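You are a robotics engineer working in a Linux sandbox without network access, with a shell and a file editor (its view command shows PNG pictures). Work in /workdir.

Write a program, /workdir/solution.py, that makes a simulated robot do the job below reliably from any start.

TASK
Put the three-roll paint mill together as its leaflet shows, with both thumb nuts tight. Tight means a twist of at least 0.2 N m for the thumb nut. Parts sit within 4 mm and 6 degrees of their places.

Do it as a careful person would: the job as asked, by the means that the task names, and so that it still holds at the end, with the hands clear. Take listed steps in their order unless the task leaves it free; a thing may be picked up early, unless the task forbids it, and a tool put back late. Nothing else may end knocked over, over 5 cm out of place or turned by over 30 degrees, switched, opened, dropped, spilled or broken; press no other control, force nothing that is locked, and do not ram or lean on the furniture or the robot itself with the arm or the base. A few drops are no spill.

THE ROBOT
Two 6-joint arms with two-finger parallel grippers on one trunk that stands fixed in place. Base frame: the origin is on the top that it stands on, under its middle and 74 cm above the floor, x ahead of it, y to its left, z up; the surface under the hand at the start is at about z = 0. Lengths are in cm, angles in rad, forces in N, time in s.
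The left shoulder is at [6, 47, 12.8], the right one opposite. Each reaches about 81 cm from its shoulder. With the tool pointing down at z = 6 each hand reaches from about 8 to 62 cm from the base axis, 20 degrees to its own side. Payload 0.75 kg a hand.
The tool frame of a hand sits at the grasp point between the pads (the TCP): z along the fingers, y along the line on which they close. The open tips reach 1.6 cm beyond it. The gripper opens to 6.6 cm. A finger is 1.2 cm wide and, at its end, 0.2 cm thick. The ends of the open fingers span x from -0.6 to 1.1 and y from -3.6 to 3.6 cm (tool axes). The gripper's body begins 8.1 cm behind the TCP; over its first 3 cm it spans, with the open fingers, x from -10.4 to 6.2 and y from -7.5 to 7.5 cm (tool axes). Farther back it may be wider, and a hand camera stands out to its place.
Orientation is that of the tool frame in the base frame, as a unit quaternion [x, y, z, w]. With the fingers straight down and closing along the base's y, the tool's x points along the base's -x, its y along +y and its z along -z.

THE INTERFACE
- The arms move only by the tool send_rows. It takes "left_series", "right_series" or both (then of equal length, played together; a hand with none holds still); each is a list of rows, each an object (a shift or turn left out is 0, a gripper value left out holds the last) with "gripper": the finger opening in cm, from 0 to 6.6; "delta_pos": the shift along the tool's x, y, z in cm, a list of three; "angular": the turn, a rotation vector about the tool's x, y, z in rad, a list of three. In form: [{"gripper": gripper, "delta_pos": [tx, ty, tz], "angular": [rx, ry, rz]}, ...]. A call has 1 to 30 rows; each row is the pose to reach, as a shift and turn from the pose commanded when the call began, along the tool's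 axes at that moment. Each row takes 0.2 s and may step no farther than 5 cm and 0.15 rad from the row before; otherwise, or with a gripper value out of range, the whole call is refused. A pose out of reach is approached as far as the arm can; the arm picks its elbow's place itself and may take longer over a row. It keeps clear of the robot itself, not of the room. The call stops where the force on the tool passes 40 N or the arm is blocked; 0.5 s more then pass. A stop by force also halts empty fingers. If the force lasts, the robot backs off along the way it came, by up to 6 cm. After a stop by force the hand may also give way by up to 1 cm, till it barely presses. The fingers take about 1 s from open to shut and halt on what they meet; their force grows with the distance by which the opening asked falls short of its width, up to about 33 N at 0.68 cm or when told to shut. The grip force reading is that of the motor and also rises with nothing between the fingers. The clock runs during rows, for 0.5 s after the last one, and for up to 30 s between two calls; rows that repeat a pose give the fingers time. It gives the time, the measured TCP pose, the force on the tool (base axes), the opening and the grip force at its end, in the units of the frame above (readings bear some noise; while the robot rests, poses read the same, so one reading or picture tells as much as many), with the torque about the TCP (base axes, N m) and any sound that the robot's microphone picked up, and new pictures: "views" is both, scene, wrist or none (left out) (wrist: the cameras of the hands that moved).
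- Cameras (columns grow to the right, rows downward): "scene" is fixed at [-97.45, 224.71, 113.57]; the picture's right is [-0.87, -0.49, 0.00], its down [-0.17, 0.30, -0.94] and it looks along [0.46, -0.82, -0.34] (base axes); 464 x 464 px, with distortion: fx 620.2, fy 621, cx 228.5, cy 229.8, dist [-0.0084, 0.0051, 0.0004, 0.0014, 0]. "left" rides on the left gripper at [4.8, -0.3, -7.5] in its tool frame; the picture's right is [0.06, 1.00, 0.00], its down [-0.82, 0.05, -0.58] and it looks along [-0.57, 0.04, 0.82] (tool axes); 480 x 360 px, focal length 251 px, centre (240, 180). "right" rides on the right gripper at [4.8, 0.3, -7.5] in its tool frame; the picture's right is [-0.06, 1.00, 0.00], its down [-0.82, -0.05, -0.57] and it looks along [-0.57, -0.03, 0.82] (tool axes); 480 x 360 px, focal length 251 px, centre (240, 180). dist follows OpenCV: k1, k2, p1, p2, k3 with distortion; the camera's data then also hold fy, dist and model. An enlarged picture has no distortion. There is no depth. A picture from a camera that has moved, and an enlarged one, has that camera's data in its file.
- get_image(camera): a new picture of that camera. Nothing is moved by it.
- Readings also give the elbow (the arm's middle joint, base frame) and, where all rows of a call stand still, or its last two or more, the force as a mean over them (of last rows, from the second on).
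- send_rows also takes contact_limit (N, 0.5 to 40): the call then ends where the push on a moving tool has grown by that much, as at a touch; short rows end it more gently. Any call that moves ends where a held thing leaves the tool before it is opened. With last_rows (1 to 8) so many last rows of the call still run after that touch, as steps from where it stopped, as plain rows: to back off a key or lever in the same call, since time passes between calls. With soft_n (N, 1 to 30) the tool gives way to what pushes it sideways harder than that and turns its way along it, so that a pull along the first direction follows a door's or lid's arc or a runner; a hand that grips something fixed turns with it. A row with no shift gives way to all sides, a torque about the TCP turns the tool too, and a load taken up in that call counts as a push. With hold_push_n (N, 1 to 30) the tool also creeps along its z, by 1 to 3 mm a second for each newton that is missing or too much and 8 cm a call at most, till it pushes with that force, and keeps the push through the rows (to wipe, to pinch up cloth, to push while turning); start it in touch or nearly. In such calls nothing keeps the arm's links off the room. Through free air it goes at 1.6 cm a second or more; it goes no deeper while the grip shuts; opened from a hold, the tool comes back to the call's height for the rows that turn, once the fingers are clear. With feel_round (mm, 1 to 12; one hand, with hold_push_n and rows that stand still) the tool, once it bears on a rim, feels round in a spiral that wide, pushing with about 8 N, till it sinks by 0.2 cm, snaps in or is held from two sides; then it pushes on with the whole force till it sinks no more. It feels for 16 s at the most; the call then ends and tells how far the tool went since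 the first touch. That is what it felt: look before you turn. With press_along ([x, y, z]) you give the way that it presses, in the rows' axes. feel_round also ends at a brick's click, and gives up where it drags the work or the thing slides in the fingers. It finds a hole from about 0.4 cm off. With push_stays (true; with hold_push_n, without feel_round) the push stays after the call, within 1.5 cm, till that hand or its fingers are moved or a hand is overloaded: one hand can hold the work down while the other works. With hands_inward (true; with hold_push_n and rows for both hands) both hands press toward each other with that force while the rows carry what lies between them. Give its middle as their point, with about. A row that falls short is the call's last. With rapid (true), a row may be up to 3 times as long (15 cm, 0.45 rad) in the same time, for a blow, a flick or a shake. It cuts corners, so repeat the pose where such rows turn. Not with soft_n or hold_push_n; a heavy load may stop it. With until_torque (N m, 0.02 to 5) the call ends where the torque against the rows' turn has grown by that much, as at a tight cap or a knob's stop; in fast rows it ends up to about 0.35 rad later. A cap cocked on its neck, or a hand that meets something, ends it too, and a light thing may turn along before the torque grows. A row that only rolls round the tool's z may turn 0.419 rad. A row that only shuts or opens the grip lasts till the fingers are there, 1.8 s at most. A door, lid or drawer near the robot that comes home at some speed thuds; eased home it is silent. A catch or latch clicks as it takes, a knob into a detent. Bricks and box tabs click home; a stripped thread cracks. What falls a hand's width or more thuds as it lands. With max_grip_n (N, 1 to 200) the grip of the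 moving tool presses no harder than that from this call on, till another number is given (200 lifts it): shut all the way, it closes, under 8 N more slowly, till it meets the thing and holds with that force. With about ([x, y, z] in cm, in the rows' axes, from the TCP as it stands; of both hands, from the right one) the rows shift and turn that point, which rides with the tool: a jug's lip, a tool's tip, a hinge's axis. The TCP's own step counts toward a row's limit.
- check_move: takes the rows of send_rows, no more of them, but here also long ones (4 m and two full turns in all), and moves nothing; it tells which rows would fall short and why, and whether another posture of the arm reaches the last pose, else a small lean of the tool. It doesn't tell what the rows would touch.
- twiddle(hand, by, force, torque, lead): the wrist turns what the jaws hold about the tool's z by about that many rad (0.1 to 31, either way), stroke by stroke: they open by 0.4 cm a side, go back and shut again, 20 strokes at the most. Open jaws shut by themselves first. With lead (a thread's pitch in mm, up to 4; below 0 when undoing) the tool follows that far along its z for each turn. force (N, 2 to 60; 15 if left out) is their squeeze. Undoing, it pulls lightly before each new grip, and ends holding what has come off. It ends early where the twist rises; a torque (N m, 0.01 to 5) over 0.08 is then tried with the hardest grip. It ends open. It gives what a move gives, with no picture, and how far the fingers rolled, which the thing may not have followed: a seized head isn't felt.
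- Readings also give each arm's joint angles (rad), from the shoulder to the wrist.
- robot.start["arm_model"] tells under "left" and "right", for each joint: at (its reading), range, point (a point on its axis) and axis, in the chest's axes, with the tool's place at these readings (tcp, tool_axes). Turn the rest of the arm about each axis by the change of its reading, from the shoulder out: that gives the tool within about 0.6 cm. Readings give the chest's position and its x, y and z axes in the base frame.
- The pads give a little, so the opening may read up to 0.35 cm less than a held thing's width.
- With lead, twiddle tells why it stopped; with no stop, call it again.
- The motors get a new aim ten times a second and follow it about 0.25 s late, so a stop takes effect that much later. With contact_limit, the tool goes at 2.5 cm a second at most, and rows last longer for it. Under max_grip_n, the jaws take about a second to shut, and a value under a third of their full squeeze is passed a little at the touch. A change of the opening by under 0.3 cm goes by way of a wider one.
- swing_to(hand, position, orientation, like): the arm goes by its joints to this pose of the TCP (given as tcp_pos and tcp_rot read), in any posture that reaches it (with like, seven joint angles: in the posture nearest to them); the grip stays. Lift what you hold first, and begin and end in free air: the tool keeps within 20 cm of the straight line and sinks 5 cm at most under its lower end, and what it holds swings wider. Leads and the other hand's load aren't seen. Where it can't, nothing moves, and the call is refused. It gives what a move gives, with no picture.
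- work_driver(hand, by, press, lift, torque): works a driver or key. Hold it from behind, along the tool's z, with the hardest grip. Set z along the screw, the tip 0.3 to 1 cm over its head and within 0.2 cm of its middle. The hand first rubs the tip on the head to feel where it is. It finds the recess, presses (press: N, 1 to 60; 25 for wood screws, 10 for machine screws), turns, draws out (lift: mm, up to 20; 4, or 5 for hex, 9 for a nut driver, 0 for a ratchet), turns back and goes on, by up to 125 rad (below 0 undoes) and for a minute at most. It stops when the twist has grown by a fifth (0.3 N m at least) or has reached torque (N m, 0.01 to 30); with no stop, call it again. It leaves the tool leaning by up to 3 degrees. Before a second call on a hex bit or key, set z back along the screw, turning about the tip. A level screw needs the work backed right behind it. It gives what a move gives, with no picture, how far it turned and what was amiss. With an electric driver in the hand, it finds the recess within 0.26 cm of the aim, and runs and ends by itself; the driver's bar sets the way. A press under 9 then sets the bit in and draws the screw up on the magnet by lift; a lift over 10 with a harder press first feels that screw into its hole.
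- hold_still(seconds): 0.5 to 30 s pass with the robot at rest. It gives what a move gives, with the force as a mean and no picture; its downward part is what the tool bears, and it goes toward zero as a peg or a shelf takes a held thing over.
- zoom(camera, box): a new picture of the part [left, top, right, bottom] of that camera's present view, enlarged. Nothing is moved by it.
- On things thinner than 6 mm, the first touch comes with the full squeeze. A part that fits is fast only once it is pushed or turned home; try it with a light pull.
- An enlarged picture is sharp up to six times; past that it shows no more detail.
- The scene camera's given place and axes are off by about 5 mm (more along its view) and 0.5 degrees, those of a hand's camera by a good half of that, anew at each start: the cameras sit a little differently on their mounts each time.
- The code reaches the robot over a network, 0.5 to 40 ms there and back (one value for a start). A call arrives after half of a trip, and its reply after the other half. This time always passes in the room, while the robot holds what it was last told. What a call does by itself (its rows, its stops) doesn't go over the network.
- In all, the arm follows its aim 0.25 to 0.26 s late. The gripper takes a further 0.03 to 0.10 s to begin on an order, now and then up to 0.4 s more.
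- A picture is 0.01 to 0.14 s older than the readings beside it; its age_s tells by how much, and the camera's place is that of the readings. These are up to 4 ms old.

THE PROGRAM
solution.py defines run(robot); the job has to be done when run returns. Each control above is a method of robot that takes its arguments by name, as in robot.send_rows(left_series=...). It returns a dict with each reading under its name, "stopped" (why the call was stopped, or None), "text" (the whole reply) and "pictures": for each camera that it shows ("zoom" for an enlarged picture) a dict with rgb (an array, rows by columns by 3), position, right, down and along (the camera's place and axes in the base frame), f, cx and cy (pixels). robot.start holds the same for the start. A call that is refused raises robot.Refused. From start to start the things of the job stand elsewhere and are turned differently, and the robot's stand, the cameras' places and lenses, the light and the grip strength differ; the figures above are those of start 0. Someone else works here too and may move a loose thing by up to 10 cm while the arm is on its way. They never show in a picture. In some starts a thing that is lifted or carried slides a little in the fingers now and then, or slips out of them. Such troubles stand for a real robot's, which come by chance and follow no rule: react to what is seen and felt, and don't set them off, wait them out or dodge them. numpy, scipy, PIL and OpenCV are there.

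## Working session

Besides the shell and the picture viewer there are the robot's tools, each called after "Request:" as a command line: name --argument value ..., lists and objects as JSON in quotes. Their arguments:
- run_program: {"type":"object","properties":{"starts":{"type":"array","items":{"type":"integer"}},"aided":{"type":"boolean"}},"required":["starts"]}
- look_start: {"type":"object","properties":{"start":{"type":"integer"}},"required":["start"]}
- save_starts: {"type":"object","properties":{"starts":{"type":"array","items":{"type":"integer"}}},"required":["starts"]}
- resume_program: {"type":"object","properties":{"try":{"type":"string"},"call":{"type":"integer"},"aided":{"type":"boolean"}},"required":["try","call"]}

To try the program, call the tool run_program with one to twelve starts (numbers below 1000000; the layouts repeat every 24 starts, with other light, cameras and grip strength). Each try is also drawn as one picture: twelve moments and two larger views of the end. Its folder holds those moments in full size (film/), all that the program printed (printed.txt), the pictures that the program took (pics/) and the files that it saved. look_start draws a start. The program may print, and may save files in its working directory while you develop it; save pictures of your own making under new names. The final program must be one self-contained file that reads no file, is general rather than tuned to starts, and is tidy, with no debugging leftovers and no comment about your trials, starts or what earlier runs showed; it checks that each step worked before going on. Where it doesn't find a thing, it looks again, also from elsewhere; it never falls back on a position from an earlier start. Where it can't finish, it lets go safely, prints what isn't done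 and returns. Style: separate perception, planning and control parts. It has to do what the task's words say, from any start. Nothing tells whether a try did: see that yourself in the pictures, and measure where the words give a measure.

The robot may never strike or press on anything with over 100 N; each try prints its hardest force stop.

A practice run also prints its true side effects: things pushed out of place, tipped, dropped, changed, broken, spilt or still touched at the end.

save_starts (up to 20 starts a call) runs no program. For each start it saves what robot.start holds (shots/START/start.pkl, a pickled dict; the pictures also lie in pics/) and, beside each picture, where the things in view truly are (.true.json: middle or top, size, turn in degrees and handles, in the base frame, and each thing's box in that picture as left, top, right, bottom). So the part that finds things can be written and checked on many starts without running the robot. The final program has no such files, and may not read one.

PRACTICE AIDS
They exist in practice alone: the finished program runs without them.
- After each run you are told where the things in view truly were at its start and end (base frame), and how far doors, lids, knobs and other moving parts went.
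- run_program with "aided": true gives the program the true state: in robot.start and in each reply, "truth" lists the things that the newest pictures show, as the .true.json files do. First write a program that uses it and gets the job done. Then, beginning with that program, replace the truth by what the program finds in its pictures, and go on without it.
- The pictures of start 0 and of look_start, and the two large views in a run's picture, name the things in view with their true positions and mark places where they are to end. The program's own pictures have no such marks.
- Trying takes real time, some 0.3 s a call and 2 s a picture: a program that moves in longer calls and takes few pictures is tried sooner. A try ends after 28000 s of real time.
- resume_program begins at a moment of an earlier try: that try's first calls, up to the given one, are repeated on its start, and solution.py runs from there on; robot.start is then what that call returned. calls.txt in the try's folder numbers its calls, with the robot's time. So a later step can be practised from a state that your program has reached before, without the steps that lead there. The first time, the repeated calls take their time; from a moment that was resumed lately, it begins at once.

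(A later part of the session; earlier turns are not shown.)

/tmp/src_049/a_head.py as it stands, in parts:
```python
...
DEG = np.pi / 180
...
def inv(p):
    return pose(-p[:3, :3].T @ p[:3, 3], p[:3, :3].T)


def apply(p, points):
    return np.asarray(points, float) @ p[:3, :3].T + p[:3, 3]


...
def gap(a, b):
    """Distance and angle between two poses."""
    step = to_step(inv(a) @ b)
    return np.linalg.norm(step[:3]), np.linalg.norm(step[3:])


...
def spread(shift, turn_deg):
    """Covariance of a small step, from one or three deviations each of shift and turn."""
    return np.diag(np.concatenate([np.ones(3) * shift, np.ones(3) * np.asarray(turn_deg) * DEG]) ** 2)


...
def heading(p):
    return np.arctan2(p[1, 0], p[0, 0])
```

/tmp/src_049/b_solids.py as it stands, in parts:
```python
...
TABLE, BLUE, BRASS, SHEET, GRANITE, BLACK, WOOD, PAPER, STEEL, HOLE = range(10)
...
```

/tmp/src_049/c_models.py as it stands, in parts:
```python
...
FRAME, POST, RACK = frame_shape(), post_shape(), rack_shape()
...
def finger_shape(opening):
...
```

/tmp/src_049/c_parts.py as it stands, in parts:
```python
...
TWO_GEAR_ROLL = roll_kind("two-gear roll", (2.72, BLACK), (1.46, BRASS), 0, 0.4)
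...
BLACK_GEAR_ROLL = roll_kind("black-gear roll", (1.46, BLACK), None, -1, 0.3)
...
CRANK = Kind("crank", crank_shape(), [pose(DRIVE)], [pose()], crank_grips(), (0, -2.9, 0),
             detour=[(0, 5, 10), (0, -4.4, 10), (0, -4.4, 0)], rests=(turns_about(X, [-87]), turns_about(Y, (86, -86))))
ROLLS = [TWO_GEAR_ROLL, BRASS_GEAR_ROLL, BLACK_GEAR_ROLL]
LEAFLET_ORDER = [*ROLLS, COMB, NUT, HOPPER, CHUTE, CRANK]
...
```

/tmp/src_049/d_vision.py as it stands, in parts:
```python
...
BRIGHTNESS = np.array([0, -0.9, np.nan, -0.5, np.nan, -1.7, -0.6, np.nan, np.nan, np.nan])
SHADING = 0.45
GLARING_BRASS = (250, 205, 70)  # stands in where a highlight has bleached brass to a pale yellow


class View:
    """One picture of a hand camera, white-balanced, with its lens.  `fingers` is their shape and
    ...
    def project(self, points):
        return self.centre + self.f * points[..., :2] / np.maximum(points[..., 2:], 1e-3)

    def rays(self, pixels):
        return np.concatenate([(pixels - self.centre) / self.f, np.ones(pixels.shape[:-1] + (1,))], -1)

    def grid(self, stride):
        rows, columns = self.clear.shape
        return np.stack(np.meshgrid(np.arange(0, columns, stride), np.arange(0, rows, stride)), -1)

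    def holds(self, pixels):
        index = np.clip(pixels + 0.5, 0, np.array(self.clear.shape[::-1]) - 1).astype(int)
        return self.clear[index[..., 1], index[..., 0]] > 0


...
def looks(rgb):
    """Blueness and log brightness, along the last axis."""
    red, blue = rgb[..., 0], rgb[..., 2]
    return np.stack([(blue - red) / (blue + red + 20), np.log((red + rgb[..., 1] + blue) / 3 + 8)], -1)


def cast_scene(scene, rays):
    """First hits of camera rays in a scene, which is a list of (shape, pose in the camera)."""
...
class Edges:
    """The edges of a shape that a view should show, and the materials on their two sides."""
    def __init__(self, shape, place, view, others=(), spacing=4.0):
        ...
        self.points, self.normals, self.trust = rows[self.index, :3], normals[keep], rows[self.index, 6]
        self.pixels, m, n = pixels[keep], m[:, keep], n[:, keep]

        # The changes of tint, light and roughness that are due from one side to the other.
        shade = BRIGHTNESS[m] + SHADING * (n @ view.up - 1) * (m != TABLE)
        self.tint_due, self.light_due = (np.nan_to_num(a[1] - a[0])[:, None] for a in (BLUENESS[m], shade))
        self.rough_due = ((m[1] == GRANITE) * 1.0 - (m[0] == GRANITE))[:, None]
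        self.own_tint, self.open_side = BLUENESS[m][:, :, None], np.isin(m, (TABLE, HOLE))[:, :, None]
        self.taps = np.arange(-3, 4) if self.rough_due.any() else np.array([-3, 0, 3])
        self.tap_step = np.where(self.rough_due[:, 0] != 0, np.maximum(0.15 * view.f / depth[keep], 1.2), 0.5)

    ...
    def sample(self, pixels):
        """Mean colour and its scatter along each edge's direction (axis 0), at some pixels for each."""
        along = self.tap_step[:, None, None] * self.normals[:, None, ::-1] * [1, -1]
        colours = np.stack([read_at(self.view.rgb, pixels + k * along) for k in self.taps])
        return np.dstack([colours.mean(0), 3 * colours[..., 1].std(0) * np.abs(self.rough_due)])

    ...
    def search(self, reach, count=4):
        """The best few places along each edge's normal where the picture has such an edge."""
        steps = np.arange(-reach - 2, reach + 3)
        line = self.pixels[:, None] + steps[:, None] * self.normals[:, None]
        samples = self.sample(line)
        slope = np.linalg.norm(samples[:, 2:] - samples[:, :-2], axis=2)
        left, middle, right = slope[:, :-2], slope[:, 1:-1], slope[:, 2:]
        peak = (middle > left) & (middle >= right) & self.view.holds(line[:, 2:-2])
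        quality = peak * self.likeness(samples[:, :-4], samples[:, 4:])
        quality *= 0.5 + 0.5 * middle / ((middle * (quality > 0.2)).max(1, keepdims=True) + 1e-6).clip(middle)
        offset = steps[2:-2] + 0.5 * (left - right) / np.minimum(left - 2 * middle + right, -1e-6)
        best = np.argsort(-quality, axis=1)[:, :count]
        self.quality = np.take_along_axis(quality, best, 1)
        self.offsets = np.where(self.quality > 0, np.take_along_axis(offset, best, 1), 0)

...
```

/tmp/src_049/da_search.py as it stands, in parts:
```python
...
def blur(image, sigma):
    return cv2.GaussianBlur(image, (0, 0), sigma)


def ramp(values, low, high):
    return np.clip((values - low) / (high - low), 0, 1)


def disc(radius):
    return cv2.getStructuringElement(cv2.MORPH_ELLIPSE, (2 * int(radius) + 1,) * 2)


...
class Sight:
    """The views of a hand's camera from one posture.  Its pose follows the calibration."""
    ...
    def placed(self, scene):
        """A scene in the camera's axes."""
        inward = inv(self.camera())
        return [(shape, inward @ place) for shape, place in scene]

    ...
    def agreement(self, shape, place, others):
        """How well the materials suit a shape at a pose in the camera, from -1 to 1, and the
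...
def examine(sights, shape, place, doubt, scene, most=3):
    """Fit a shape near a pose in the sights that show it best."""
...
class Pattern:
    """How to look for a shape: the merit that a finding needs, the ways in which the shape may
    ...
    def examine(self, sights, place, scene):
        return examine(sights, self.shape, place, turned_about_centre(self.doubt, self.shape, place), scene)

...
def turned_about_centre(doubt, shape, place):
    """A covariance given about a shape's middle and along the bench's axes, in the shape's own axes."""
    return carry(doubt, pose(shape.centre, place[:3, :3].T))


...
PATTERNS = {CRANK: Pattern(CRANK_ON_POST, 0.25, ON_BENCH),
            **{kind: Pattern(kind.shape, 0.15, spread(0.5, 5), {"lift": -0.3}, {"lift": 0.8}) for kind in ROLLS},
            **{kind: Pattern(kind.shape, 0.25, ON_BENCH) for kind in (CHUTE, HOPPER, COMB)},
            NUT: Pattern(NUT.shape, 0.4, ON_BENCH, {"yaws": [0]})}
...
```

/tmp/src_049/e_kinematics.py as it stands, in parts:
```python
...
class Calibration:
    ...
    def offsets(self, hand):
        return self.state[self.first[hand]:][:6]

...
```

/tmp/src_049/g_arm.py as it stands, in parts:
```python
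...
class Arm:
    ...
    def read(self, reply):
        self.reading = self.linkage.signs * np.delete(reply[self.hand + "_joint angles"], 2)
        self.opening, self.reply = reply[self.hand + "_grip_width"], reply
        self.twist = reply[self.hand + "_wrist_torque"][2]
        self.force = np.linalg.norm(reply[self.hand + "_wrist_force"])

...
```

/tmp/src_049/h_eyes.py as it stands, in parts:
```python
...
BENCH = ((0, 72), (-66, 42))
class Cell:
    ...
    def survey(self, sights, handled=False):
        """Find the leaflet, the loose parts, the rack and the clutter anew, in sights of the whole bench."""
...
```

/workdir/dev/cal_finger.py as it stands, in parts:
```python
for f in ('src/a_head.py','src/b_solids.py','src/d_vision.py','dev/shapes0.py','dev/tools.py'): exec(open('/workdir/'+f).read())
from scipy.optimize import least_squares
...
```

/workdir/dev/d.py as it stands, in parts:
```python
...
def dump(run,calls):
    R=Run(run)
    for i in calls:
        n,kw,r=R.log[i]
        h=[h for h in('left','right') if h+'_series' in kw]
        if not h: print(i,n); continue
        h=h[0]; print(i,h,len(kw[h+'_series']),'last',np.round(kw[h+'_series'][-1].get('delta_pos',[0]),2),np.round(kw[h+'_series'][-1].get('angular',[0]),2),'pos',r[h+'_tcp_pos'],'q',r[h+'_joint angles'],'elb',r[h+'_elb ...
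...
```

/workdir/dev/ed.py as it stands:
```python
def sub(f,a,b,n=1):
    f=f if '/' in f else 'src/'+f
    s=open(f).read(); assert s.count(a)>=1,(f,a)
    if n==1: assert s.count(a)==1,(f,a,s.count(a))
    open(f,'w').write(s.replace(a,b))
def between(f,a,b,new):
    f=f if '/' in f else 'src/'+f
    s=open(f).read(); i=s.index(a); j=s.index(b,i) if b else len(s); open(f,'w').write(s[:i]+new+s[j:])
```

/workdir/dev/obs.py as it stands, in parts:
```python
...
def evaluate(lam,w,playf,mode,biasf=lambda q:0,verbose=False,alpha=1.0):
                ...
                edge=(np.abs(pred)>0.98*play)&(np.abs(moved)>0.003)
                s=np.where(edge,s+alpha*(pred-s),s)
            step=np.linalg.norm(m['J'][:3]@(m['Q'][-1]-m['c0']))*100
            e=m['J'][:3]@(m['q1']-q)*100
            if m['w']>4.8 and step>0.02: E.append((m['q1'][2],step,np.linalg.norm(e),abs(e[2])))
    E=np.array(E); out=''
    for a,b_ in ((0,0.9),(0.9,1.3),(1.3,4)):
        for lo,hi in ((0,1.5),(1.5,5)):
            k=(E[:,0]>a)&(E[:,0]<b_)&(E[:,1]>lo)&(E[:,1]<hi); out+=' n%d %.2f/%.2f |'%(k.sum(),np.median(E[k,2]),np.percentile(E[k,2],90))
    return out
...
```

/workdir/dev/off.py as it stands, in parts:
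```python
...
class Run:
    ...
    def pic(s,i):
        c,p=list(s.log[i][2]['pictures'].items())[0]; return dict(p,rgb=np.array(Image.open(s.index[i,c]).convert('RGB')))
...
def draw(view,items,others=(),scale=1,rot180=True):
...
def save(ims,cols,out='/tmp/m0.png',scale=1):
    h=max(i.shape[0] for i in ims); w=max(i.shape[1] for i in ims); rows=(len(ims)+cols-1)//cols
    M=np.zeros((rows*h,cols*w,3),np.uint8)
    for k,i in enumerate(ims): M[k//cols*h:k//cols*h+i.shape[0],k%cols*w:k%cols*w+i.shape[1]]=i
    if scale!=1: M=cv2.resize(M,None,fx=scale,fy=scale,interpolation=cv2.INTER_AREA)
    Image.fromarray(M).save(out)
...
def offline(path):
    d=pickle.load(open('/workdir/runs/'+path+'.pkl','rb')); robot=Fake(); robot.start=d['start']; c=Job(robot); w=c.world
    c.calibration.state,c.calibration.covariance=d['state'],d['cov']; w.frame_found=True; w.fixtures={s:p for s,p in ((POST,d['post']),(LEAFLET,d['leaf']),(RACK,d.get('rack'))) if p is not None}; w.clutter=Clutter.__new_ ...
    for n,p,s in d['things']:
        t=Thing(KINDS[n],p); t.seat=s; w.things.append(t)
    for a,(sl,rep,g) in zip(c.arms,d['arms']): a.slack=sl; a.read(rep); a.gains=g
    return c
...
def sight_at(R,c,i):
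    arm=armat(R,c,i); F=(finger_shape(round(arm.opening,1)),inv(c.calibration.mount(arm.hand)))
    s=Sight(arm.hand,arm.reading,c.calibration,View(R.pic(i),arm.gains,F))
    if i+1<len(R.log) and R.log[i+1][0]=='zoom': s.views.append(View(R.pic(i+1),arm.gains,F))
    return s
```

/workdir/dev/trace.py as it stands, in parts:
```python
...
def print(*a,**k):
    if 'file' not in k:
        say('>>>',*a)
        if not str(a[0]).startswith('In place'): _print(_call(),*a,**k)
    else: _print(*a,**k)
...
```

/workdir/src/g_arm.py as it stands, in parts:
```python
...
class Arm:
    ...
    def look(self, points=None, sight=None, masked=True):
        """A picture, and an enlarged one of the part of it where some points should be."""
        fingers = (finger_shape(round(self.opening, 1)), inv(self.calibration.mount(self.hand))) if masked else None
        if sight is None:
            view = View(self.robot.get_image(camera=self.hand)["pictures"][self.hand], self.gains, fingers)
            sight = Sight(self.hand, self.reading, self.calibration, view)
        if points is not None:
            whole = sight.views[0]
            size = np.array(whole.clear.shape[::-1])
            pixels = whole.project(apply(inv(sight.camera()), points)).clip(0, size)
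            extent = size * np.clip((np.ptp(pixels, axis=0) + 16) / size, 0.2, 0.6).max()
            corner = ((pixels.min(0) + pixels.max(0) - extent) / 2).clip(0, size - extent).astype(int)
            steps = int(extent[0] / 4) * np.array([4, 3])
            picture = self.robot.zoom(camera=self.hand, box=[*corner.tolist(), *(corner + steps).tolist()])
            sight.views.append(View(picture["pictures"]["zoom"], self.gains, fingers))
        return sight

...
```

```bash
cd /workdir; cat > /tmp/a.py <<'E'
exec(open('/workdir/dev/off.py').read())
shapes={k.name:k.shape for k in LEAFLET_ORDER}; shapes.update(frame=FRAME,post=POST,rack=RACK)
D=pickle.load(open('/tmp/meas.pkl','rb')); runs={}
S={m:[] for m in (TABLE,GRANITE,BLACK,SHEET,STEEL)}
per=[]
for name,n in D[::2]:
    if name not in runs: runs={name:Run(name)}
    R=runs[name]
    try: v=View(R.pic(n['call']),n['gains'],(finger_shape(round(n['opening'],1)),inv(n['mount'])))
    except Exception as e: continue
    scene=[(shapes[n['shape']],n['place'])]+[(shapes[a],p) for a,p in n['others']]
    g=v.grid(3); mat=cast_scene(scene,v.rays(g).reshape(-1,3))[1].reshape(g.shape[:2])
    inner=(ndimage.minimum_filter(mat,3)==ndimage.maximum_filter(mat,3))&v.holds(g)
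    ppc=v.f/(n['camera'][2,3]+2)
    soft=blur(v.raw,1.1); tint,br=looks(soft)[...,0],soft.mean(2)
    light,grain=looks(v.raw)[...,1],max(1.0,ppc/9)
    rough=blur(cv2.medianBlur(np.abs(blur(light,0.5*grain)-blur(light,1.5*grain)),5),grain)
    F=np.dstack([tint,br,rough])[::3,::3]
    for m in S:
        x=F[inner&(mat==m)]
        if len(x)>30:
            S[m].append(x[np.random.choice(len(x),60)])
            if m==GRANITE: per.append((name,ppc,*np.percentile(x[:,2],[10,50]),*np.percentile(x[:,1],[10,50]),*np.percentile(x[:,0],[50,90])))
for m,L in S.items():
    x=np.vstack(L); print(m,len(L)); print(np.percentile(x,[1,5,10,25,50,75,90,95,99],axis=0).T.round(3).tolist())
pickle.dump((S,per),open('/tmp/S.pkl','wb'))
for name in sorted(set(p[0] for p in per)):
    print(name,np.median([p[1:] for p in per if p[0]==name],axis=0).round(3).tolist())
E
time python3 /tmp/a.py
```

```text
0 412
[[-0.186, -0.032, -0.023, -0.007, -0.001, 0.003, 0.008, 0.01, 0.068], [43.079, 80.579, 100.62, 128.719, 157.818, 183.304, 205.337, 217.06, 238.488], [0.001, 0.001, 0.002, 0.002, 0.004, 0.006, 0.027, 0.059, 0.139]]
4 241
[[-0.053, -0.038, -0.033, -0.027, -0.021, -0.016, -0.009, -0.001, 0.3], [35.393, 55.276, 68.16, 94.852, 124.53, 152.442, 178.25, 193.673, 223.156], [0.015, 0.037, 0.044, 0.057, 0.077, 0.1, 0.126, 0.143, 0.186]]
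5 60
[[-0.027, -0.009, -0.003, 0.005, 0.014, 0.022, 0.034, 0.042, 0.156], [12.059, 16.977, 20.262, 26.975, 37.769, 50.462, 63.414, 77.055, 186.537], [0.004, 0.008, 0.013, 0.038, 0.074, 0.113, 0.171, 0.21, 0.282]]
3 217
[[-0.0, 0.02, 0.025, 0.032, 0.039, 0.045, 0.053, 0.071, 0.126], [30.609, 40.773, 47.127, 58.358, 74.475, 97.407, 128.122, 140.646, 165.512], [0.001, 0.002, 0.003, 0.006, 0.011, 0.03, 0.069, 0.099, 0.162]]
8 214
[[-0.158, -0.032, -0.024, -0.014, -0.005, 0.004, 0.015, 0.035, 0.195], [33.478, 54.758, 70.281, 97.994, 125.596, 169.258, 207.902, 224.854, 248.004], [0.003, 0.011, 0.019, 0.038, 0.07, 0.107, 0.141, 0.162, 0.221]]
041_start10 [9.091, 0.048, 0.073, 75.112, 128.556, -0.021, -0.012]
041_start15 [9.057, 0.049, 0.074, 87.712, 132.018, -0.02, -0.012]
041_start4 [9.043, 0.053, 0.088, 88.215, 132.121, -0.02, -0.012]
041_start5 [9.128, 0.047, 0.071, 63.84, 106.555, -0.022, -0.01]
042_start11 [9.423, 0.05, 0.084, 69.6, 116.202, -0.02, -0.013]
042_start6 [9.471, 0.044, 0.067, 80.834, 120.643, -0.024, -0.013]
042_start7 [14.868, 0.057, 0.089, 68.618, 117.422, -0.026, -0.018]
042_start8 [9.136, 0.058, 0.09, 68.468, 113.535, -0.02, -0.015]
044_start12 [9.32, 0.047, 0.072, 80.81, 128.091, -0.02, -0.01]
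044_start13 [9.565, 0.043, 0.071, 77.102, 115.755, -0.023, -0.011]
044_start14 [9.679, 0.054, 0.091, 83.249, 134.134, -0.021, -0.012]
044_start7 [9.491, 0.06, 0.094, 78.781, 133.619, -0.019, -0.01]
045_start17 [9.307, 0.048, 0.074, 61.081, 111.85, -0.022, -0.013]
045_start18 [9.573, 0.039, 0.056, 62.861, 107.948, -0.019, -0.008]
045_start19 [9.298, 0.04, 0.071, 87.792, 132.434, -0.021, -0.013]
047_start27 [12.779, 0.045, 0.075, 77.084, 141.027, -0.011, 0.024]
048_start26 [9.448, 0.057, 0.092, 69.27, 109.734, -0.022, -0.014]
048_start30 [11.819, 0.058, 0.089, 86.641, 138.562, -0.027, -0.018]
048_start33 [12.461, 0.027, 0.056, 47.059, 107.016, -0.013, 0.038]
048_start38 [14.389, 0.05, 0.08, 96.507, 148.267, -0.021, -0.013]
050_start51 [12.71, 0.043, 0.068, 86.002, 118.413, -0.021, -0.014]
050_start58 [9.399, 0.035, 0.055, 92.471, 142.723, -0.019, -0.01]
050_start62 [9.4, 0.051, 0.08, 81.761, 129.911, -0.022, -0.011]
050_start68 [14.318, 0.039, 0.063, 96.372, 135.12, -0.022, -0.013]
real	0m14.050s
user	0m12.673s
sys	0m0.280s
```

```bash
cd /workdir; cp -r src /tmp/src_050; cat > /tmp/a.py <<'E'
exec(open('/workdir/dev/off.py').read())
shapes={k.name:k.shape for k in LEAFLET_ORDER}; shapes.update(frame=FRAME,post=POST,rack=RACK)
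D=pickle.load(open('/tmp/meas.pkl','rb')); runs={}
old=materials_of
def variant(sig,lo,hi,t0=0.02,t1=0.005):
    def f(view,ppc):
        M=old(view,ppc)
        soft = blur(view.raw, 1.1)
        tint, brightness = looks(soft)[..., 0], soft.mean(2)
        light, grain = looks(view.raw)[..., 1], max(1.0, ppc / 9)
        rough = blur(cv2.medianBlur(np.abs(blur(light, 0.5 * grain) - blur(light, 1.5 * grain)), 5), grain)
        grey=ramp(np.abs(tint), 0.14, 0.09)
        sp=grey*ramp(blur(brightness,sig*ppc),lo,hi)*ramp(tint,t0,t1)*ramp(rough,0.015,0.035)
        M[GRANITE]=cv2.morphologyEx(sp, cv2.MORPH_OPEN, disc(0.8 * ppc)); return M
    return f
V=[old,variant(0.2,55,85),variant(0.2,45,70),variant(0.2,40,60),variant(0.2,40,60,0.03,0.015)]
class C:
    def __init__(s,cam): s.cam=cam
    def camera(s,*a): return s.cam
out=[]
for name,n in D:
    if 'roll' not in n['shape']: continue
    if name not in runs: runs={name:Run(name)}
    R=runs[name]
    try: v=View(R.pic(n['call']),n['gains'],(finger_shape(round(n['opening'],1)),inv(n['mount'])))
    except Exception as e: continue
    row=[]
    for f in V:
        materials_of=f
        s=Sight('left',None,C(n['camera']),v)
        row.append(s.agreement(shapes[n['shape']],n['place'],[(shapes[a],p) for a,p in n['others']])[0])
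    out.append(row)
    if row[3]<0.3: print(name,n['call'],n['shape'],np.round(row,2))
print(np.percentile(out,[1,5,10,25,50,75],axis=0).round(2))
E
time python3 /tmp/a.py
```

```text
048_start33 208 two-gear roll [0.15 0.17 0.17 0.17 0.11]
048_start33 471 black-gear roll [-0.58 -0.48 -0.46 -0.46 -0.45]
050_start58 78 black-gear roll [-0.23 -0.09 -0.03 -0.02  0.01]
050_start58 81 black-gear roll [-0.2   0.04  0.18  0.21  0.24]
[[-0.5   0.08  0.17  0.18  0.15]
 [-0.17  0.43  0.52  0.51  0.49]
 [ 0.06  0.53  0.57  0.57  0.55]
 [ 0.25  0.62  0.68  0.68  0.68]
 [ 0.5   0.72  0.77  0.79  0.78]
 [ 0.59  0.85  0.87  0.87  0.86]]
real	0m34.330s
user	0m33.605s
sys	0m0.596s
```

```bash
cd /workdir; python3 - <<'E'
exec(open('dev/ed.py').read())
between('da_search.py',"    grey, lit, warm = ramp(np.abs(tint)","    return [bench,","""    grey, warm = ramp(np.abs(tint), 0.14, 0.09), ramp(tint, -0.12, -0.24)
    bench = ramp(np.abs(tint), 0.022, 0.012) * ramp(rough, 0.03, 0.015) * ramp(brightness, 55, 85)
    speckled = grey * ramp(tint, 0.02, 0.005) * ramp(rough, 0.015, 0.035)
    speckled *= ramp(blur(brightness, 0.2 * pixels_per_cm), 42, 65)
""")
E
cat > dev/resurvey.py <<'E'
exec(open('/workdir/dev/off.py').read())
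def resurvey(name):
    R=Run(name); c=offline(name+'/ck0c'); old=[(t.kind,t.centre) for t in c.world.things]
    end=pickle.load(open(R.dir+'/ck0c.pkl','rb'))['call']
    calls=[i for i in range(1,end+1) if R.log[i][0]=='get_image' and not (i<end and R.log[i+1][0]=='zoom')]
    S=[sight_at(R,c,i) for i in calls]
    c.world.things=[]; c.world.fixtures={}
    M=[]
    _s=Pattern.search; _e=Pattern.examine; E=[]
    def ex(p,*a,**k):
        r=_e(p,*a,**k); E.append(r); return r
    def se(p,*a,**k):
        E.clear(); r=_s(p,*a,**k)
        if p.shape in [k.shape for k in ROLLS]:
            far=[f.merit for f in E if r is None or gap(f.place,r.place)[0]>2 or abs(f.place[:3,1]@r.place[:3,1]-1)>0.1]
            M.append('%.2f/%.2f'%(r.merit if r else 0,max(far+[0])))
        return r
    Pattern.search,Pattern.examine=se,ex
    c.survey(S); Pattern.search,Pattern.examine=_s,_e
    bad=[k.name for k,p in old if not any(t.kind is k and np.linalg.norm(t.centre-p)<1 for t in c.world.things)]
    print(name,len(S),len(old),len(c.world.things),bad,M,flush=True)
for n in sys.argv[1:]:
    try: resurvey(n)
    except Exception as e: print(n,'ERR',repr(e)[:80])
E
(time python3 dev/resurvey.py 050_start51 050_start68 050_start58 050_start62 041_start15 041_start10 045_start27 045_start17 045_start18 045_start19 048_start26 > /tmp/r1.txt) 2>/tmp/t1 &
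python3 dev/resurvey.py 041_start4 041_start5 042_start11 042_start6 042_start7 042_start8 044_start12 044_start13 044_start14 048_start30 048_start33 048_start38 > /tmp/r2.txt; wait; cat /tmp/r1.txt /tmp/r2.txt /tmp/t1
```

```text
050_start51 27 10 10 [] ['0.42/0.18', '0.56/0.15', '0.23/0.18']
050_start68 27 10 10 [] ['0.42/0.14', '0.39/0.10', '0.32/0.17']
050_start58 27 10 10 [] ['0.37/0.21', '0.68/0.15', '0.37/0.18']
050_start62 27 10 10 [] ['0.57/0.28', '0.66/0.27', '0.50/0.38']
041_start15 27 10 10 [] ['0.66/0.16', '0.54/0.16', '0.45/0.23']
041_start10 27 10 10 [] ['0.48/0.22', '0.69/0.17', '0.46/0.29']
045_start27 27 10 10 [] ['0.70/0.25', '0.65/0.22', '0.35/0.23']
045_start17 27 10 10 [] ['0.52/0.17', '0.51/0.12', '0.52/0.31']
045_start18 27 10 10 ['two-gear roll'] ['0.24/0.06', '0.44/0.00', '0.44/0.28']
045_start19 27 10 10 [] ['0.49/0.22', '0.68/0.21', '0.43/0.19']
048_start26 27 10 10 [] ['0.66/0.40', '0.66/0.29', '0.64/0.49']
041_start4 27 10 10 [] ['0.69/0.09', '0.57/0.23', '0.57/0.28']
041_start5 27 10 10 [] ['0.69/0.19', '0.62/0.18', '0.62/0.37']
042_start11 27 10 10 [] ['0.57/0.20', '0.73/0.14', '0.54/0.32']
042_start6 27 10 10 [] ['0.49/0.20', '0.54/0.21', '0.60/0.41']
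042_start7 27 10 10 [] ['0.71/0.23', '0.62/0.27', '0.58/0.36']
042_start8 27 10 10 [] ['0.69/0.28', '0.61/0.30', '0.75/0.42']
044_start12 27 10 10 [] ['0.67/0.28', '0.62/0.31', '0.72/0.36']
044_start13 27 10 10 [] ['0.61/0.14', '0.58/0.26', '0.63/0.38']
044_start14 27 10 10 [] ['0.54/0.25', '0.60/0.24', '0.54/0.29']
048_start30 27 10 10 [] ['0.61/0.24', '0.65/0.24', '0.65/0.43']
048_start33 27 10 10 [] ['0.55/0.19', '0.55/0.26', '0.56/0.43']
048_start38 27 10 10 [] ['0.61/0.30', '0.55/0.27', '0.54/0.36']

real	3m33.761s
user	3m30.784s
sys	0m1.049s
```

```bash
cd /workdir; grep -a "SURVEY\|two-gear" runs/045_start18/trace.txt | head -5; cat > /tmp/a.py <<'E'
exec(open('/workdir/dev/off.py').read())
ims=[]
for name,kind in (('050_start51',BLACK_GEAR_ROLL),('045_start18',TWO_GEAR_ROLL)):
    R=Run(name); c=offline(name+'/ck0c'); w=c.world
    end=pickle.load(open(R.dir+'/ck0c.pkl','rb'))['call']
    calls=[i for i in range(1,end+1) if R.log[i][0]=='get_image' and not (i<end and R.log[i+1][0]=='zoom')]
    S=[sight_at(R,c,i) for i in calls]
    th=[t for t in w.things if t.kind is kind][0]
    if kind is TWO_GEAR_ROLL: w.things=[t for t in w.things if t.kind is CRANK]
    _seek=seek_shape
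    def sk(shape,guess,doubt,views,others):
        f=_seek(shape,guess,doubt,views,others); s=[s for s in S if s.views is views][0]
        print('   ',calls[S.index(s)],'%.2f'%f.score,f.count,np.round(s.agreement(shape,f.place,others),2))
        if DRAW:
            im=draw(views[0],[(shape,f.place)],others,scale=3,rot180=False); p=(views[0].project(f.place[:3,3])*3).astype(int).clip((200,150),(1440-200,1080-150))
            ims.append(im[p[1]-150:p[1]+150,p[0]-200:p[0]+200][::-1,::-1])
        return f
    seek_shape=sk; DRAW=True
    r=PATTERNS[kind].examine(S,th.place,w.scene([th])); print(name,r.merit,r.place[:3,3],th.place[:3,3])
    DRAW=False
    _e=Pattern.examine
    def ex(p,*a,**k):
        r=_e(p,*a,**k); print('cand',round(r.merit,2),r.place[:3,3],round(heading(r.place)/DEG)); return r
    Pattern.examine=ex
    PATTERNS[kind].search(S,BENCH,w.scene([th])); Pattern.examine=_e; seek_shape=_seek
save(ims,3)
E
python3 /tmp/a.py | grep -v "^    .*\[-" | head -90
```

```text
67 SURVEY 3 [('crank', [33.0, -33.0, 5.0]), ('two-g', [47.0, -6.0, 2.0]), ('brass', [18.0, -6.0, 2.0]), ('black', [44.0, 7.0, 2.0]), ('apron', [54.0, -44.0, 1.0]), ('hoppe', [41.0, -22.0, 2.0]), ('beari', [32.0, -44.0, 2.0]), ('beari', [28.0, -24.0, 2.0]), ('thumb', [45.0, -40.0, 1.0]), ('thumb', [19.0, -39.0, 1.0])] [32.65 -3.71  0.  ]
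73   refind two-gear roll True [0.54] [47.7  -5.61  2.32] y-77 up [0.  0.1 1. ] moved 0.4 true [48.4, -6.0, 2.3] y-78 t3
73 TAKE two-gear roll right slant 18 at [ 0.    0.58 -0.68] open 5.4 cost 0.6 out [[0.0, 0.0, 5.0]]
155 >>> In place: two-gear roll
    6 0.39 85.8 [0.39 1.  ]
    16 0.46 99.2 [0.53 1.  ]
    11 0.51 109.80000000000001 [0.52 1.  ]
050_start51 0.22073298631165758 [32.37 -4.89  3.09] [32.37 -4.87  3.11]
    6 0.41 86.2 [0.41 1.  ]
    16 0.45 115.0 [0.53 1.  ]
    11 0.52 109.0 [0.55 1.  ]
cand 0.23 [32.38 -4.87  2.98] -104
    6 0.37 84.0 [0.44 1.  ]
    16 0.42 98.0 [0.57 1.  ]
    11 0.47 109.6 [0.59 1.  ]
cand 0.23 [32.69 -4.82  2.23] -104
    6 0.37 93.0 [0.11 1.  ]
    11 0.43 118.2 [0.23 1.  ]
    26 0.56 111.80000000000001 [0.64 1.  ]
cand 0.16 [32.35 -4.91  2.98] 76
    6 0.33 88.2 [0.17 1.  ]
    11 0.45 105.60000000000002 [0.26 1.  ]
    26 0.54 110.2 [0.69 1.  ]
cand 0.18 [32.53 -4.96  2.54] 76
    6 0.40 87.8 [0.39 1.  ]
    16 0.45 104.8 [0.52 1.  ]
    11 0.52 108.0 [0.53 1.  ]
cand 0.22 [32.36 -4.87  3.04] -104
    54 0.51 105.2 [0.68 1.  ]
    17 0.56 62.599999999999994 [0.67 0.93]
    52 0.48 52.99999999999999 [0.27 0.88]
045_start18 0.2877578982012974 [47.34 -5.69  2.36] [47.34 -5.75  2.45]
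    50 0.43 87.20000000000002 [0.17 1.  ]
cand 0.03 [18.54 -5.75  2.54] 178
    54 0.45 106.80000000000001 [0.7 1. ]
    52 0.47 54.599999999999994 [0.29 0.88]
    17 0.46 49.39999999999999 [0.46 0.87]
cand 0.23 [47.12 -6.04  2.53] 10
    50 0.44 87.40000000000003 [0.04 1.  ]
cand 0.01 [18.37 -6.07  3.57] 178
    54 0.44 108.6 [0.31 1.  ]
    52 0.41 63.199999999999996 [0.51 0.95]
    17 0.49 54.4 [0.27 0.89]
cand 0.16 [46.51 -6.04  3.52] 11
    30 0.46 89.80000000000003 [0.13 0.94]
cand 0.02 [18.57 -7.45  2.17] -2
    45 0.44 85.00000000000003 [0.25 0.98]
    23 0.40 91.80000000000001 [0.14 1.  ]
    27 0.33 84.80000000000003 [0.03 0.99]
cand 0.06 [42.95  6.98  2.2 ] 86
cand 0.0 [18.92 -7.06  3.6 ] 4
    54 0.46 104.4 [0.55 1.  ]
    17 0.55 58.19999999999999 [0.62 0.93]
    52 0.48 55.599999999999994 [0.27 0.87]
cand 0.24 [47.35 -5.92  2.36] 11
```

View /tmp/m0.png

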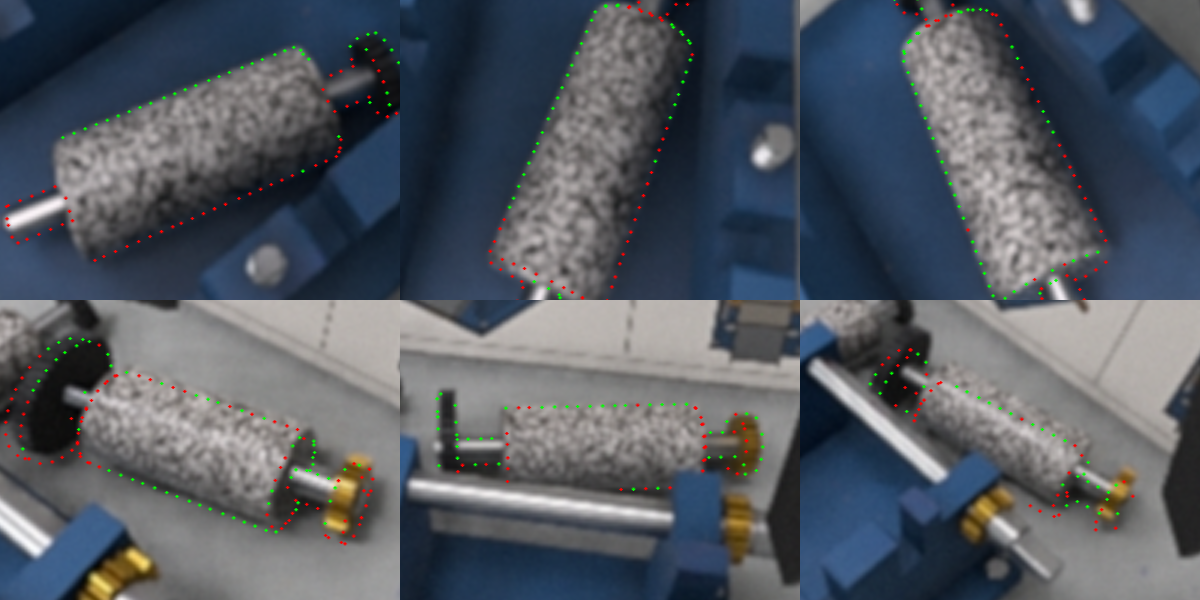

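```bash
cd /workdir; python3 - <<'E'
exec(open('dev/ed.py').read())
sub('d_vision.py',"""        self.taps = np.arange""","""        self.on_blue = ((m == BLUE).any(0) & np.isin(m, SHADED).any(0))[:, None]
        self.taps = np.arange""")
sub('d_vision.py',"""        slope = np.linalg.norm(samples[:, 2:] - samples[:, :-2], axis=2)
""","""        change = samples[:, 2:] - samples[:, :-2]
        slope = np.where(self.on_blue, np.abs(change[..., 2] - change[..., 0]), np.linalg.norm(change, axis=2))
""")
sub('d_vision.py',"""SHADING = 0.45
""","""SHADING = 0.45
SHADED = GRANITE, STEEL  # against blue only the tint tells where these end, since their flanks are dark
""")
E
cat > /tmp/a.py <<'E'
exec(open('/workdir/dev/off.py').read())
shapes={k.name:k.shape for k in LEAFLET_ORDER}; shapes.update(frame=FRAME,post=POST,rack=RACK)
D=pickle.load(open('/tmp/meas.pkl','rb')); runs={}
out=[]
for name,n in D:
    if 'roll' not in n['shape']: continue
    if name not in runs: runs={name:Run(name)}
    R=runs[name]; sh=shapes[n['shape']]
    F=(finger_shape(round(n['opening'],1)),inv(n['mount']))
    try: V=[View(R.pic(n['call']+k),n['gains'],F) for k in range(n['nviews'])]
    except Exception as e: continue
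    others=[(shapes[a],p) for a,p in n['others']]
    p=apply(n['camera']@n['place'],sh.centre)
    if not (abs(p[0]-33)<9 and abs(p[1]+4)<6): continue
    tr=[t for t in R.log[n['call']][2].get('truth') or [] if t['name']==n['shape']]
    if not tr: continue
    row=[]
    for SHADED in ((),(GRANITE,),(GRANITE,STEEL),(GRANITE,STEEL,BLACK)):
        f=seek_shape(sh,n['guess'],turned_about_centre(spread(0.35,4),sh,n['camera']@n['guess']),V,others)
        row.append([f.score,*(apply(n['camera']@f.place,sh.centre)-tr[0]['centre'])])
    out.append((p[2],row))
for lab,sel in (('in frame',lambda z:z<5),('seated',lambda z:z>5)):
    A=np.array([r for z,r in out if sel(z)]); print(lab,len(A))
    print(' score pct',np.percentile(A[:,:,0],[0,10,50],axis=0).round(2).tolist())
    print(' mean',A[:,:,1:].mean(0).round(2).tolist()); print(' std',A[:,:,1:].std(0).round(2).tolist())
E
time python3 /tmp/a.py
```

```text
in frame 20
 score pct [[0.23, 0.06, 0.11, 0.11], [0.28, 0.29, 0.31, 0.31], [0.38, 0.42, 0.4, 0.41]]
 mean [[0.02, 0.42, -0.83], [0.04, 0.39, -0.88], [0.03, 0.4, -0.88], [0.04, 0.4, -0.87]]
 std [[1.28, 0.42, 1.4], [1.29, 0.43, 1.35], [1.29, 0.44, 1.33], [1.29, 0.44, 1.33]]
seated 59
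 score pct [[0.41, 0.4, 0.41, 0.41], [0.45, 0.47, 0.46, 0.46], [0.57, 0.58, 0.58, 0.58]]
 mean [[-0.28, -0.17, 0.0], [-0.28, -0.17, 0.01], [-0.28, -0.16, 0.0], [-0.28, -0.16, 0.0]]
 std [[0.79, 1.74, 0.07], [0.79, 1.74, 0.08], [0.79, 1.74, 0.08], [0.79, 1.74, 0.08]]
real	0m31.100s
user	0m30.836s
sys	0m0.208s
```

```bash
cd /workdir; cat > /tmp/a.py <<'E'
exec(open('/workdir/dev/off.py').read())
ims=[]
run='050_start51'
R=Run(run); c=offline(run+'/ck0c'); w=c.world
th=[t for t in w.things if 'black' in t.kind.name][0]
s=sight_at(R,c,67); others=s.placed(w.scene([th])); pl=inv(s.camera())@th.place
f=seek_shape(th.kind.shape,pl,turned_about_centre(PATTERNS[th.kind].doubt,th.kind.shape,th.place),s.views,others)
print(f.score)
for v in s.views:
    e=Edges(th.kind.shape,f.place,v,others); e.search(3)
    for k in range(0,len(e),max(1,len(e)//14)):
        steps=np.arange(-5,6); sm=e.sample(e.pixels[:,None]+steps[:,None]*e.normals[:,None])[k]
        print(e.points[k].round(1),'due',e.tint_due[k],'q',e.quality[k,:2],'o',e.offsets[k,:2],'tint',(looks(sm[:,:3])[:,0]*100).round().astype(int),'G',sm[::2,1].round().astype(int))
    print()
ims=[draw(s.views[1],[(th.kind.shape,f.place)],others,scale=2)]
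save(ims,1)
E
time python3 /tmp/a.py
```

```text
0.45962960788641444
[ 0.3 -4.5  2. ] due [0.] q [0. 0.] o [0. 0.] tint [-1 -1 -1 -1 -1  0  1  3  4  5  5] G [146 159 157 143 132 132]
[0.9 4.5 1.8] due [0.] q [0. 0.] o [0. 0.] tint [14 11  6  2  0  0 -1 -1 -1 -1 -1] G [46 54 70 74 78 87]
[0.  6.7 1.5] due [0.] q [1. 0.] o [-0.71  0.  ] tint [3 3 3 3 3 4 5 5 3 3 2] G [29 30 28 23 33 46]
[ 0.3  6.7 -1.4] due [-0.55] q [0.12 0.  ] o [1.98 0.  ] tint [36 37 38 39 38 37 35 33 31 28 24] G [19 19 20 19 16 15]
[0.2 7.5 1.4] due [-0.55] q [0.62 0.  ] o [-0.42  0.  ] tint [36 35 33 30 25 19 12  6  4  3  3] G [47 47 41 31 28 27]
[ 0.  -6.6  0.6] due [0.55] q [0.27 0.  ] o [1.58 0.  ] tint [-1 -1 -1 -1  0  1  4  9 15 19 22] G [233 229 217 155  93  86]
[-1.9 -3.2  0.7] due [-0.55] q [0.48 0.  ] o [-0.28  0.  ] tint [29 29 27 23 16  8  3  0 -1 -1 -1] G [ 59  58  70 109 127 142]
[-1.9 -0.8  0.7] due [-0.55] q [0.5 0. ] o [-0.46  0.  ] tint [30 30 28 24 15  7  2  0 -1 -1 -2] G [ 56  54  69 112 119 129]
[-1.9  1.8  0.7] due [-0.55] q [0.61 0.  ] o [-0.44  0.  ] tint [33 32 31 26 16  7  2  0 -1 -2 -2] G [ 54  53  64 109 133 135]
[-1.9  4.4  0.7] due [-0.55] q [0.73 0.  ] o [-0.27  0.  ] tint [36 35 34 29 20 11  5  2  0 -1 -1] G [ 56  55  65 100 119 116]
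[ 2.  -2.4 -0.4] due [0.55] q [0.25 0.  ] o [-1.22  0.  ] tint [ 4  6  8 11 15 20 23 24 24 21 20] G [50 41 37 32 26 28]
[ 2.   0.  -0.4] due [0.55] q [0.32 0.  ] o [-1.32  0.  ] tint [ 7  9 11 14 18 22 26 29 30 27 24] G [35 34 33 27 18 19]
[ 2.   2.4 -0.4] due [0.55] q [0.48 0.  ] o [-1.44  0.  ] tint [ 9 11 13 17 21 26 32 39 41 37 33] G [31 31 29 22 16 38]
[-0.6  5.8  0.2] due [-0.55] q [0.77 0.  ] o [0.09 0.  ] tint [34 33 33 31 25 15  7  3  1  1  1] G [ 54  52  53  80 102 107]
[ 0.6  6.6 -0.2] due [0.] q [0.6 0. ] o [0.69 0.  ] tint [ 5 10 19 27 31 32 30 25 21 22 29] G [57 31 22 14  9 11]
[-0.6 -5.   0.2] due [-0.55] q [0.14 0.  ] o [1.66 0.  ] tint [21 19 18 17 16 14 12  7  3  1  0] G [ 73  77  77  72 108 201]

[ 0.1 -4.5  2. ] due [0.] q [0. 0.] o [0. 0.] tint [-1 -1 -1 -1 -1 -1  0  1  4  7 10] G [171 174 161 149 133 115]
[-0.9 -4.5  1.8] due [0.] q [0.83 0.  ] o [2.74 0.  ] tint [-2 -1 -1 -1  0  1  2  6 12 20 25] G [142 143 141 129  93  72]
[ 0.7 -4.6  1.8] due [0.] q [0.38 0.24] o [-0.27  3.49] tint [-2 -1 -1 -1  0  0  1  1  1  1  1] G [152 127 118 110 113 118]
[0.4 4.6 1.8] due [0.] q [1. 0.] o [-0.83  0.  ] tint [-1 -2 -2 -2 -3 -3 -2 -2 -2 -2 -2] G [78 86 78 68 64 75]
[ 0.5  6.7 -1.4] due [-0.55] q [0.2 0. ] o [0.54 0.  ] tint [34 34 35 34 32 32 30 26 21 18 17] G [18 18 17  8  4  4]
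[0.8 7.5 1.2] due [-0.55] q [0.37 0.  ] o [-0.86  0.  ] tint [34 33 31 29 26 22 15 10  8  7  7] G [52 51 36 19 17 16]
[-0.1 -6.6  0.6] due [0.55] q [0.33 0.  ] o [2.28 0.  ] tint [ 0  0  1  1  1  2  5  9 15 21 25] G [205 190 176 151 108  92]
[-1.9 -1.5  0.7] due [-0.55] q [0.54 0.  ] o [0.22 0.  ] tint [30 29 28 26 21 13  6  3  1  0 -1] G [ 60  60  66  98 114 120]
[-1.9  1.6  0.7] due [-0.55] q [0.65 0.  ] o [0.18 0.  ] tint [31 31 31 28 22 13  6  2  0 -1 -1] G [ 55  55  61  93 117 121]
[ 2.  -4.2 -0.4] due [0.55] q [0.14 0.  ] o [0.67 0.  ] tint [ 7  8  9 12 15 18 20 23 25 26 27] G [56 54 49 52 54 46]
[ 2.  -1.4 -0.4] due [0.55] q [0.19 0.  ] o [-0.03  0.  ] tint [13 15 17 19 21 24 28 30 32 35 38] G [34 34 37 38 35 18]
[ 2.   1.7 -0.4] due [0.55] q [0.11 0.  ] o [-0.87  0.  ] tint [23 26 28 29 32 35 37 39 40 41 38] G [22 22 26 28 21 10]
[-0.6  5.6  0.2] due [-0.55] q [0.63 0.  ] o [1.41 0.  ] tint [33 33 33 33 31 26 19 12  8  4  2] G [55 54 54 63 79 95]
[-1.4  7.1  0.5] due [-0.55] q [0.84 0.  ] o [-0.17  0.  ] tint [38 38 37 34 30 22 13  7  3  3  3] G [68 66 59 47 42 40]
[ 0.6 -5.8 -0.2] due [0.55] q [0.3 0. ] o [-0.43  0.  ] tint [13 15 17 19 22 26 31 33 32 29 26] G [76 73 71 65 61 57]

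real	0m0.924s
user	0m1.089s
sys	0m0.036s
```

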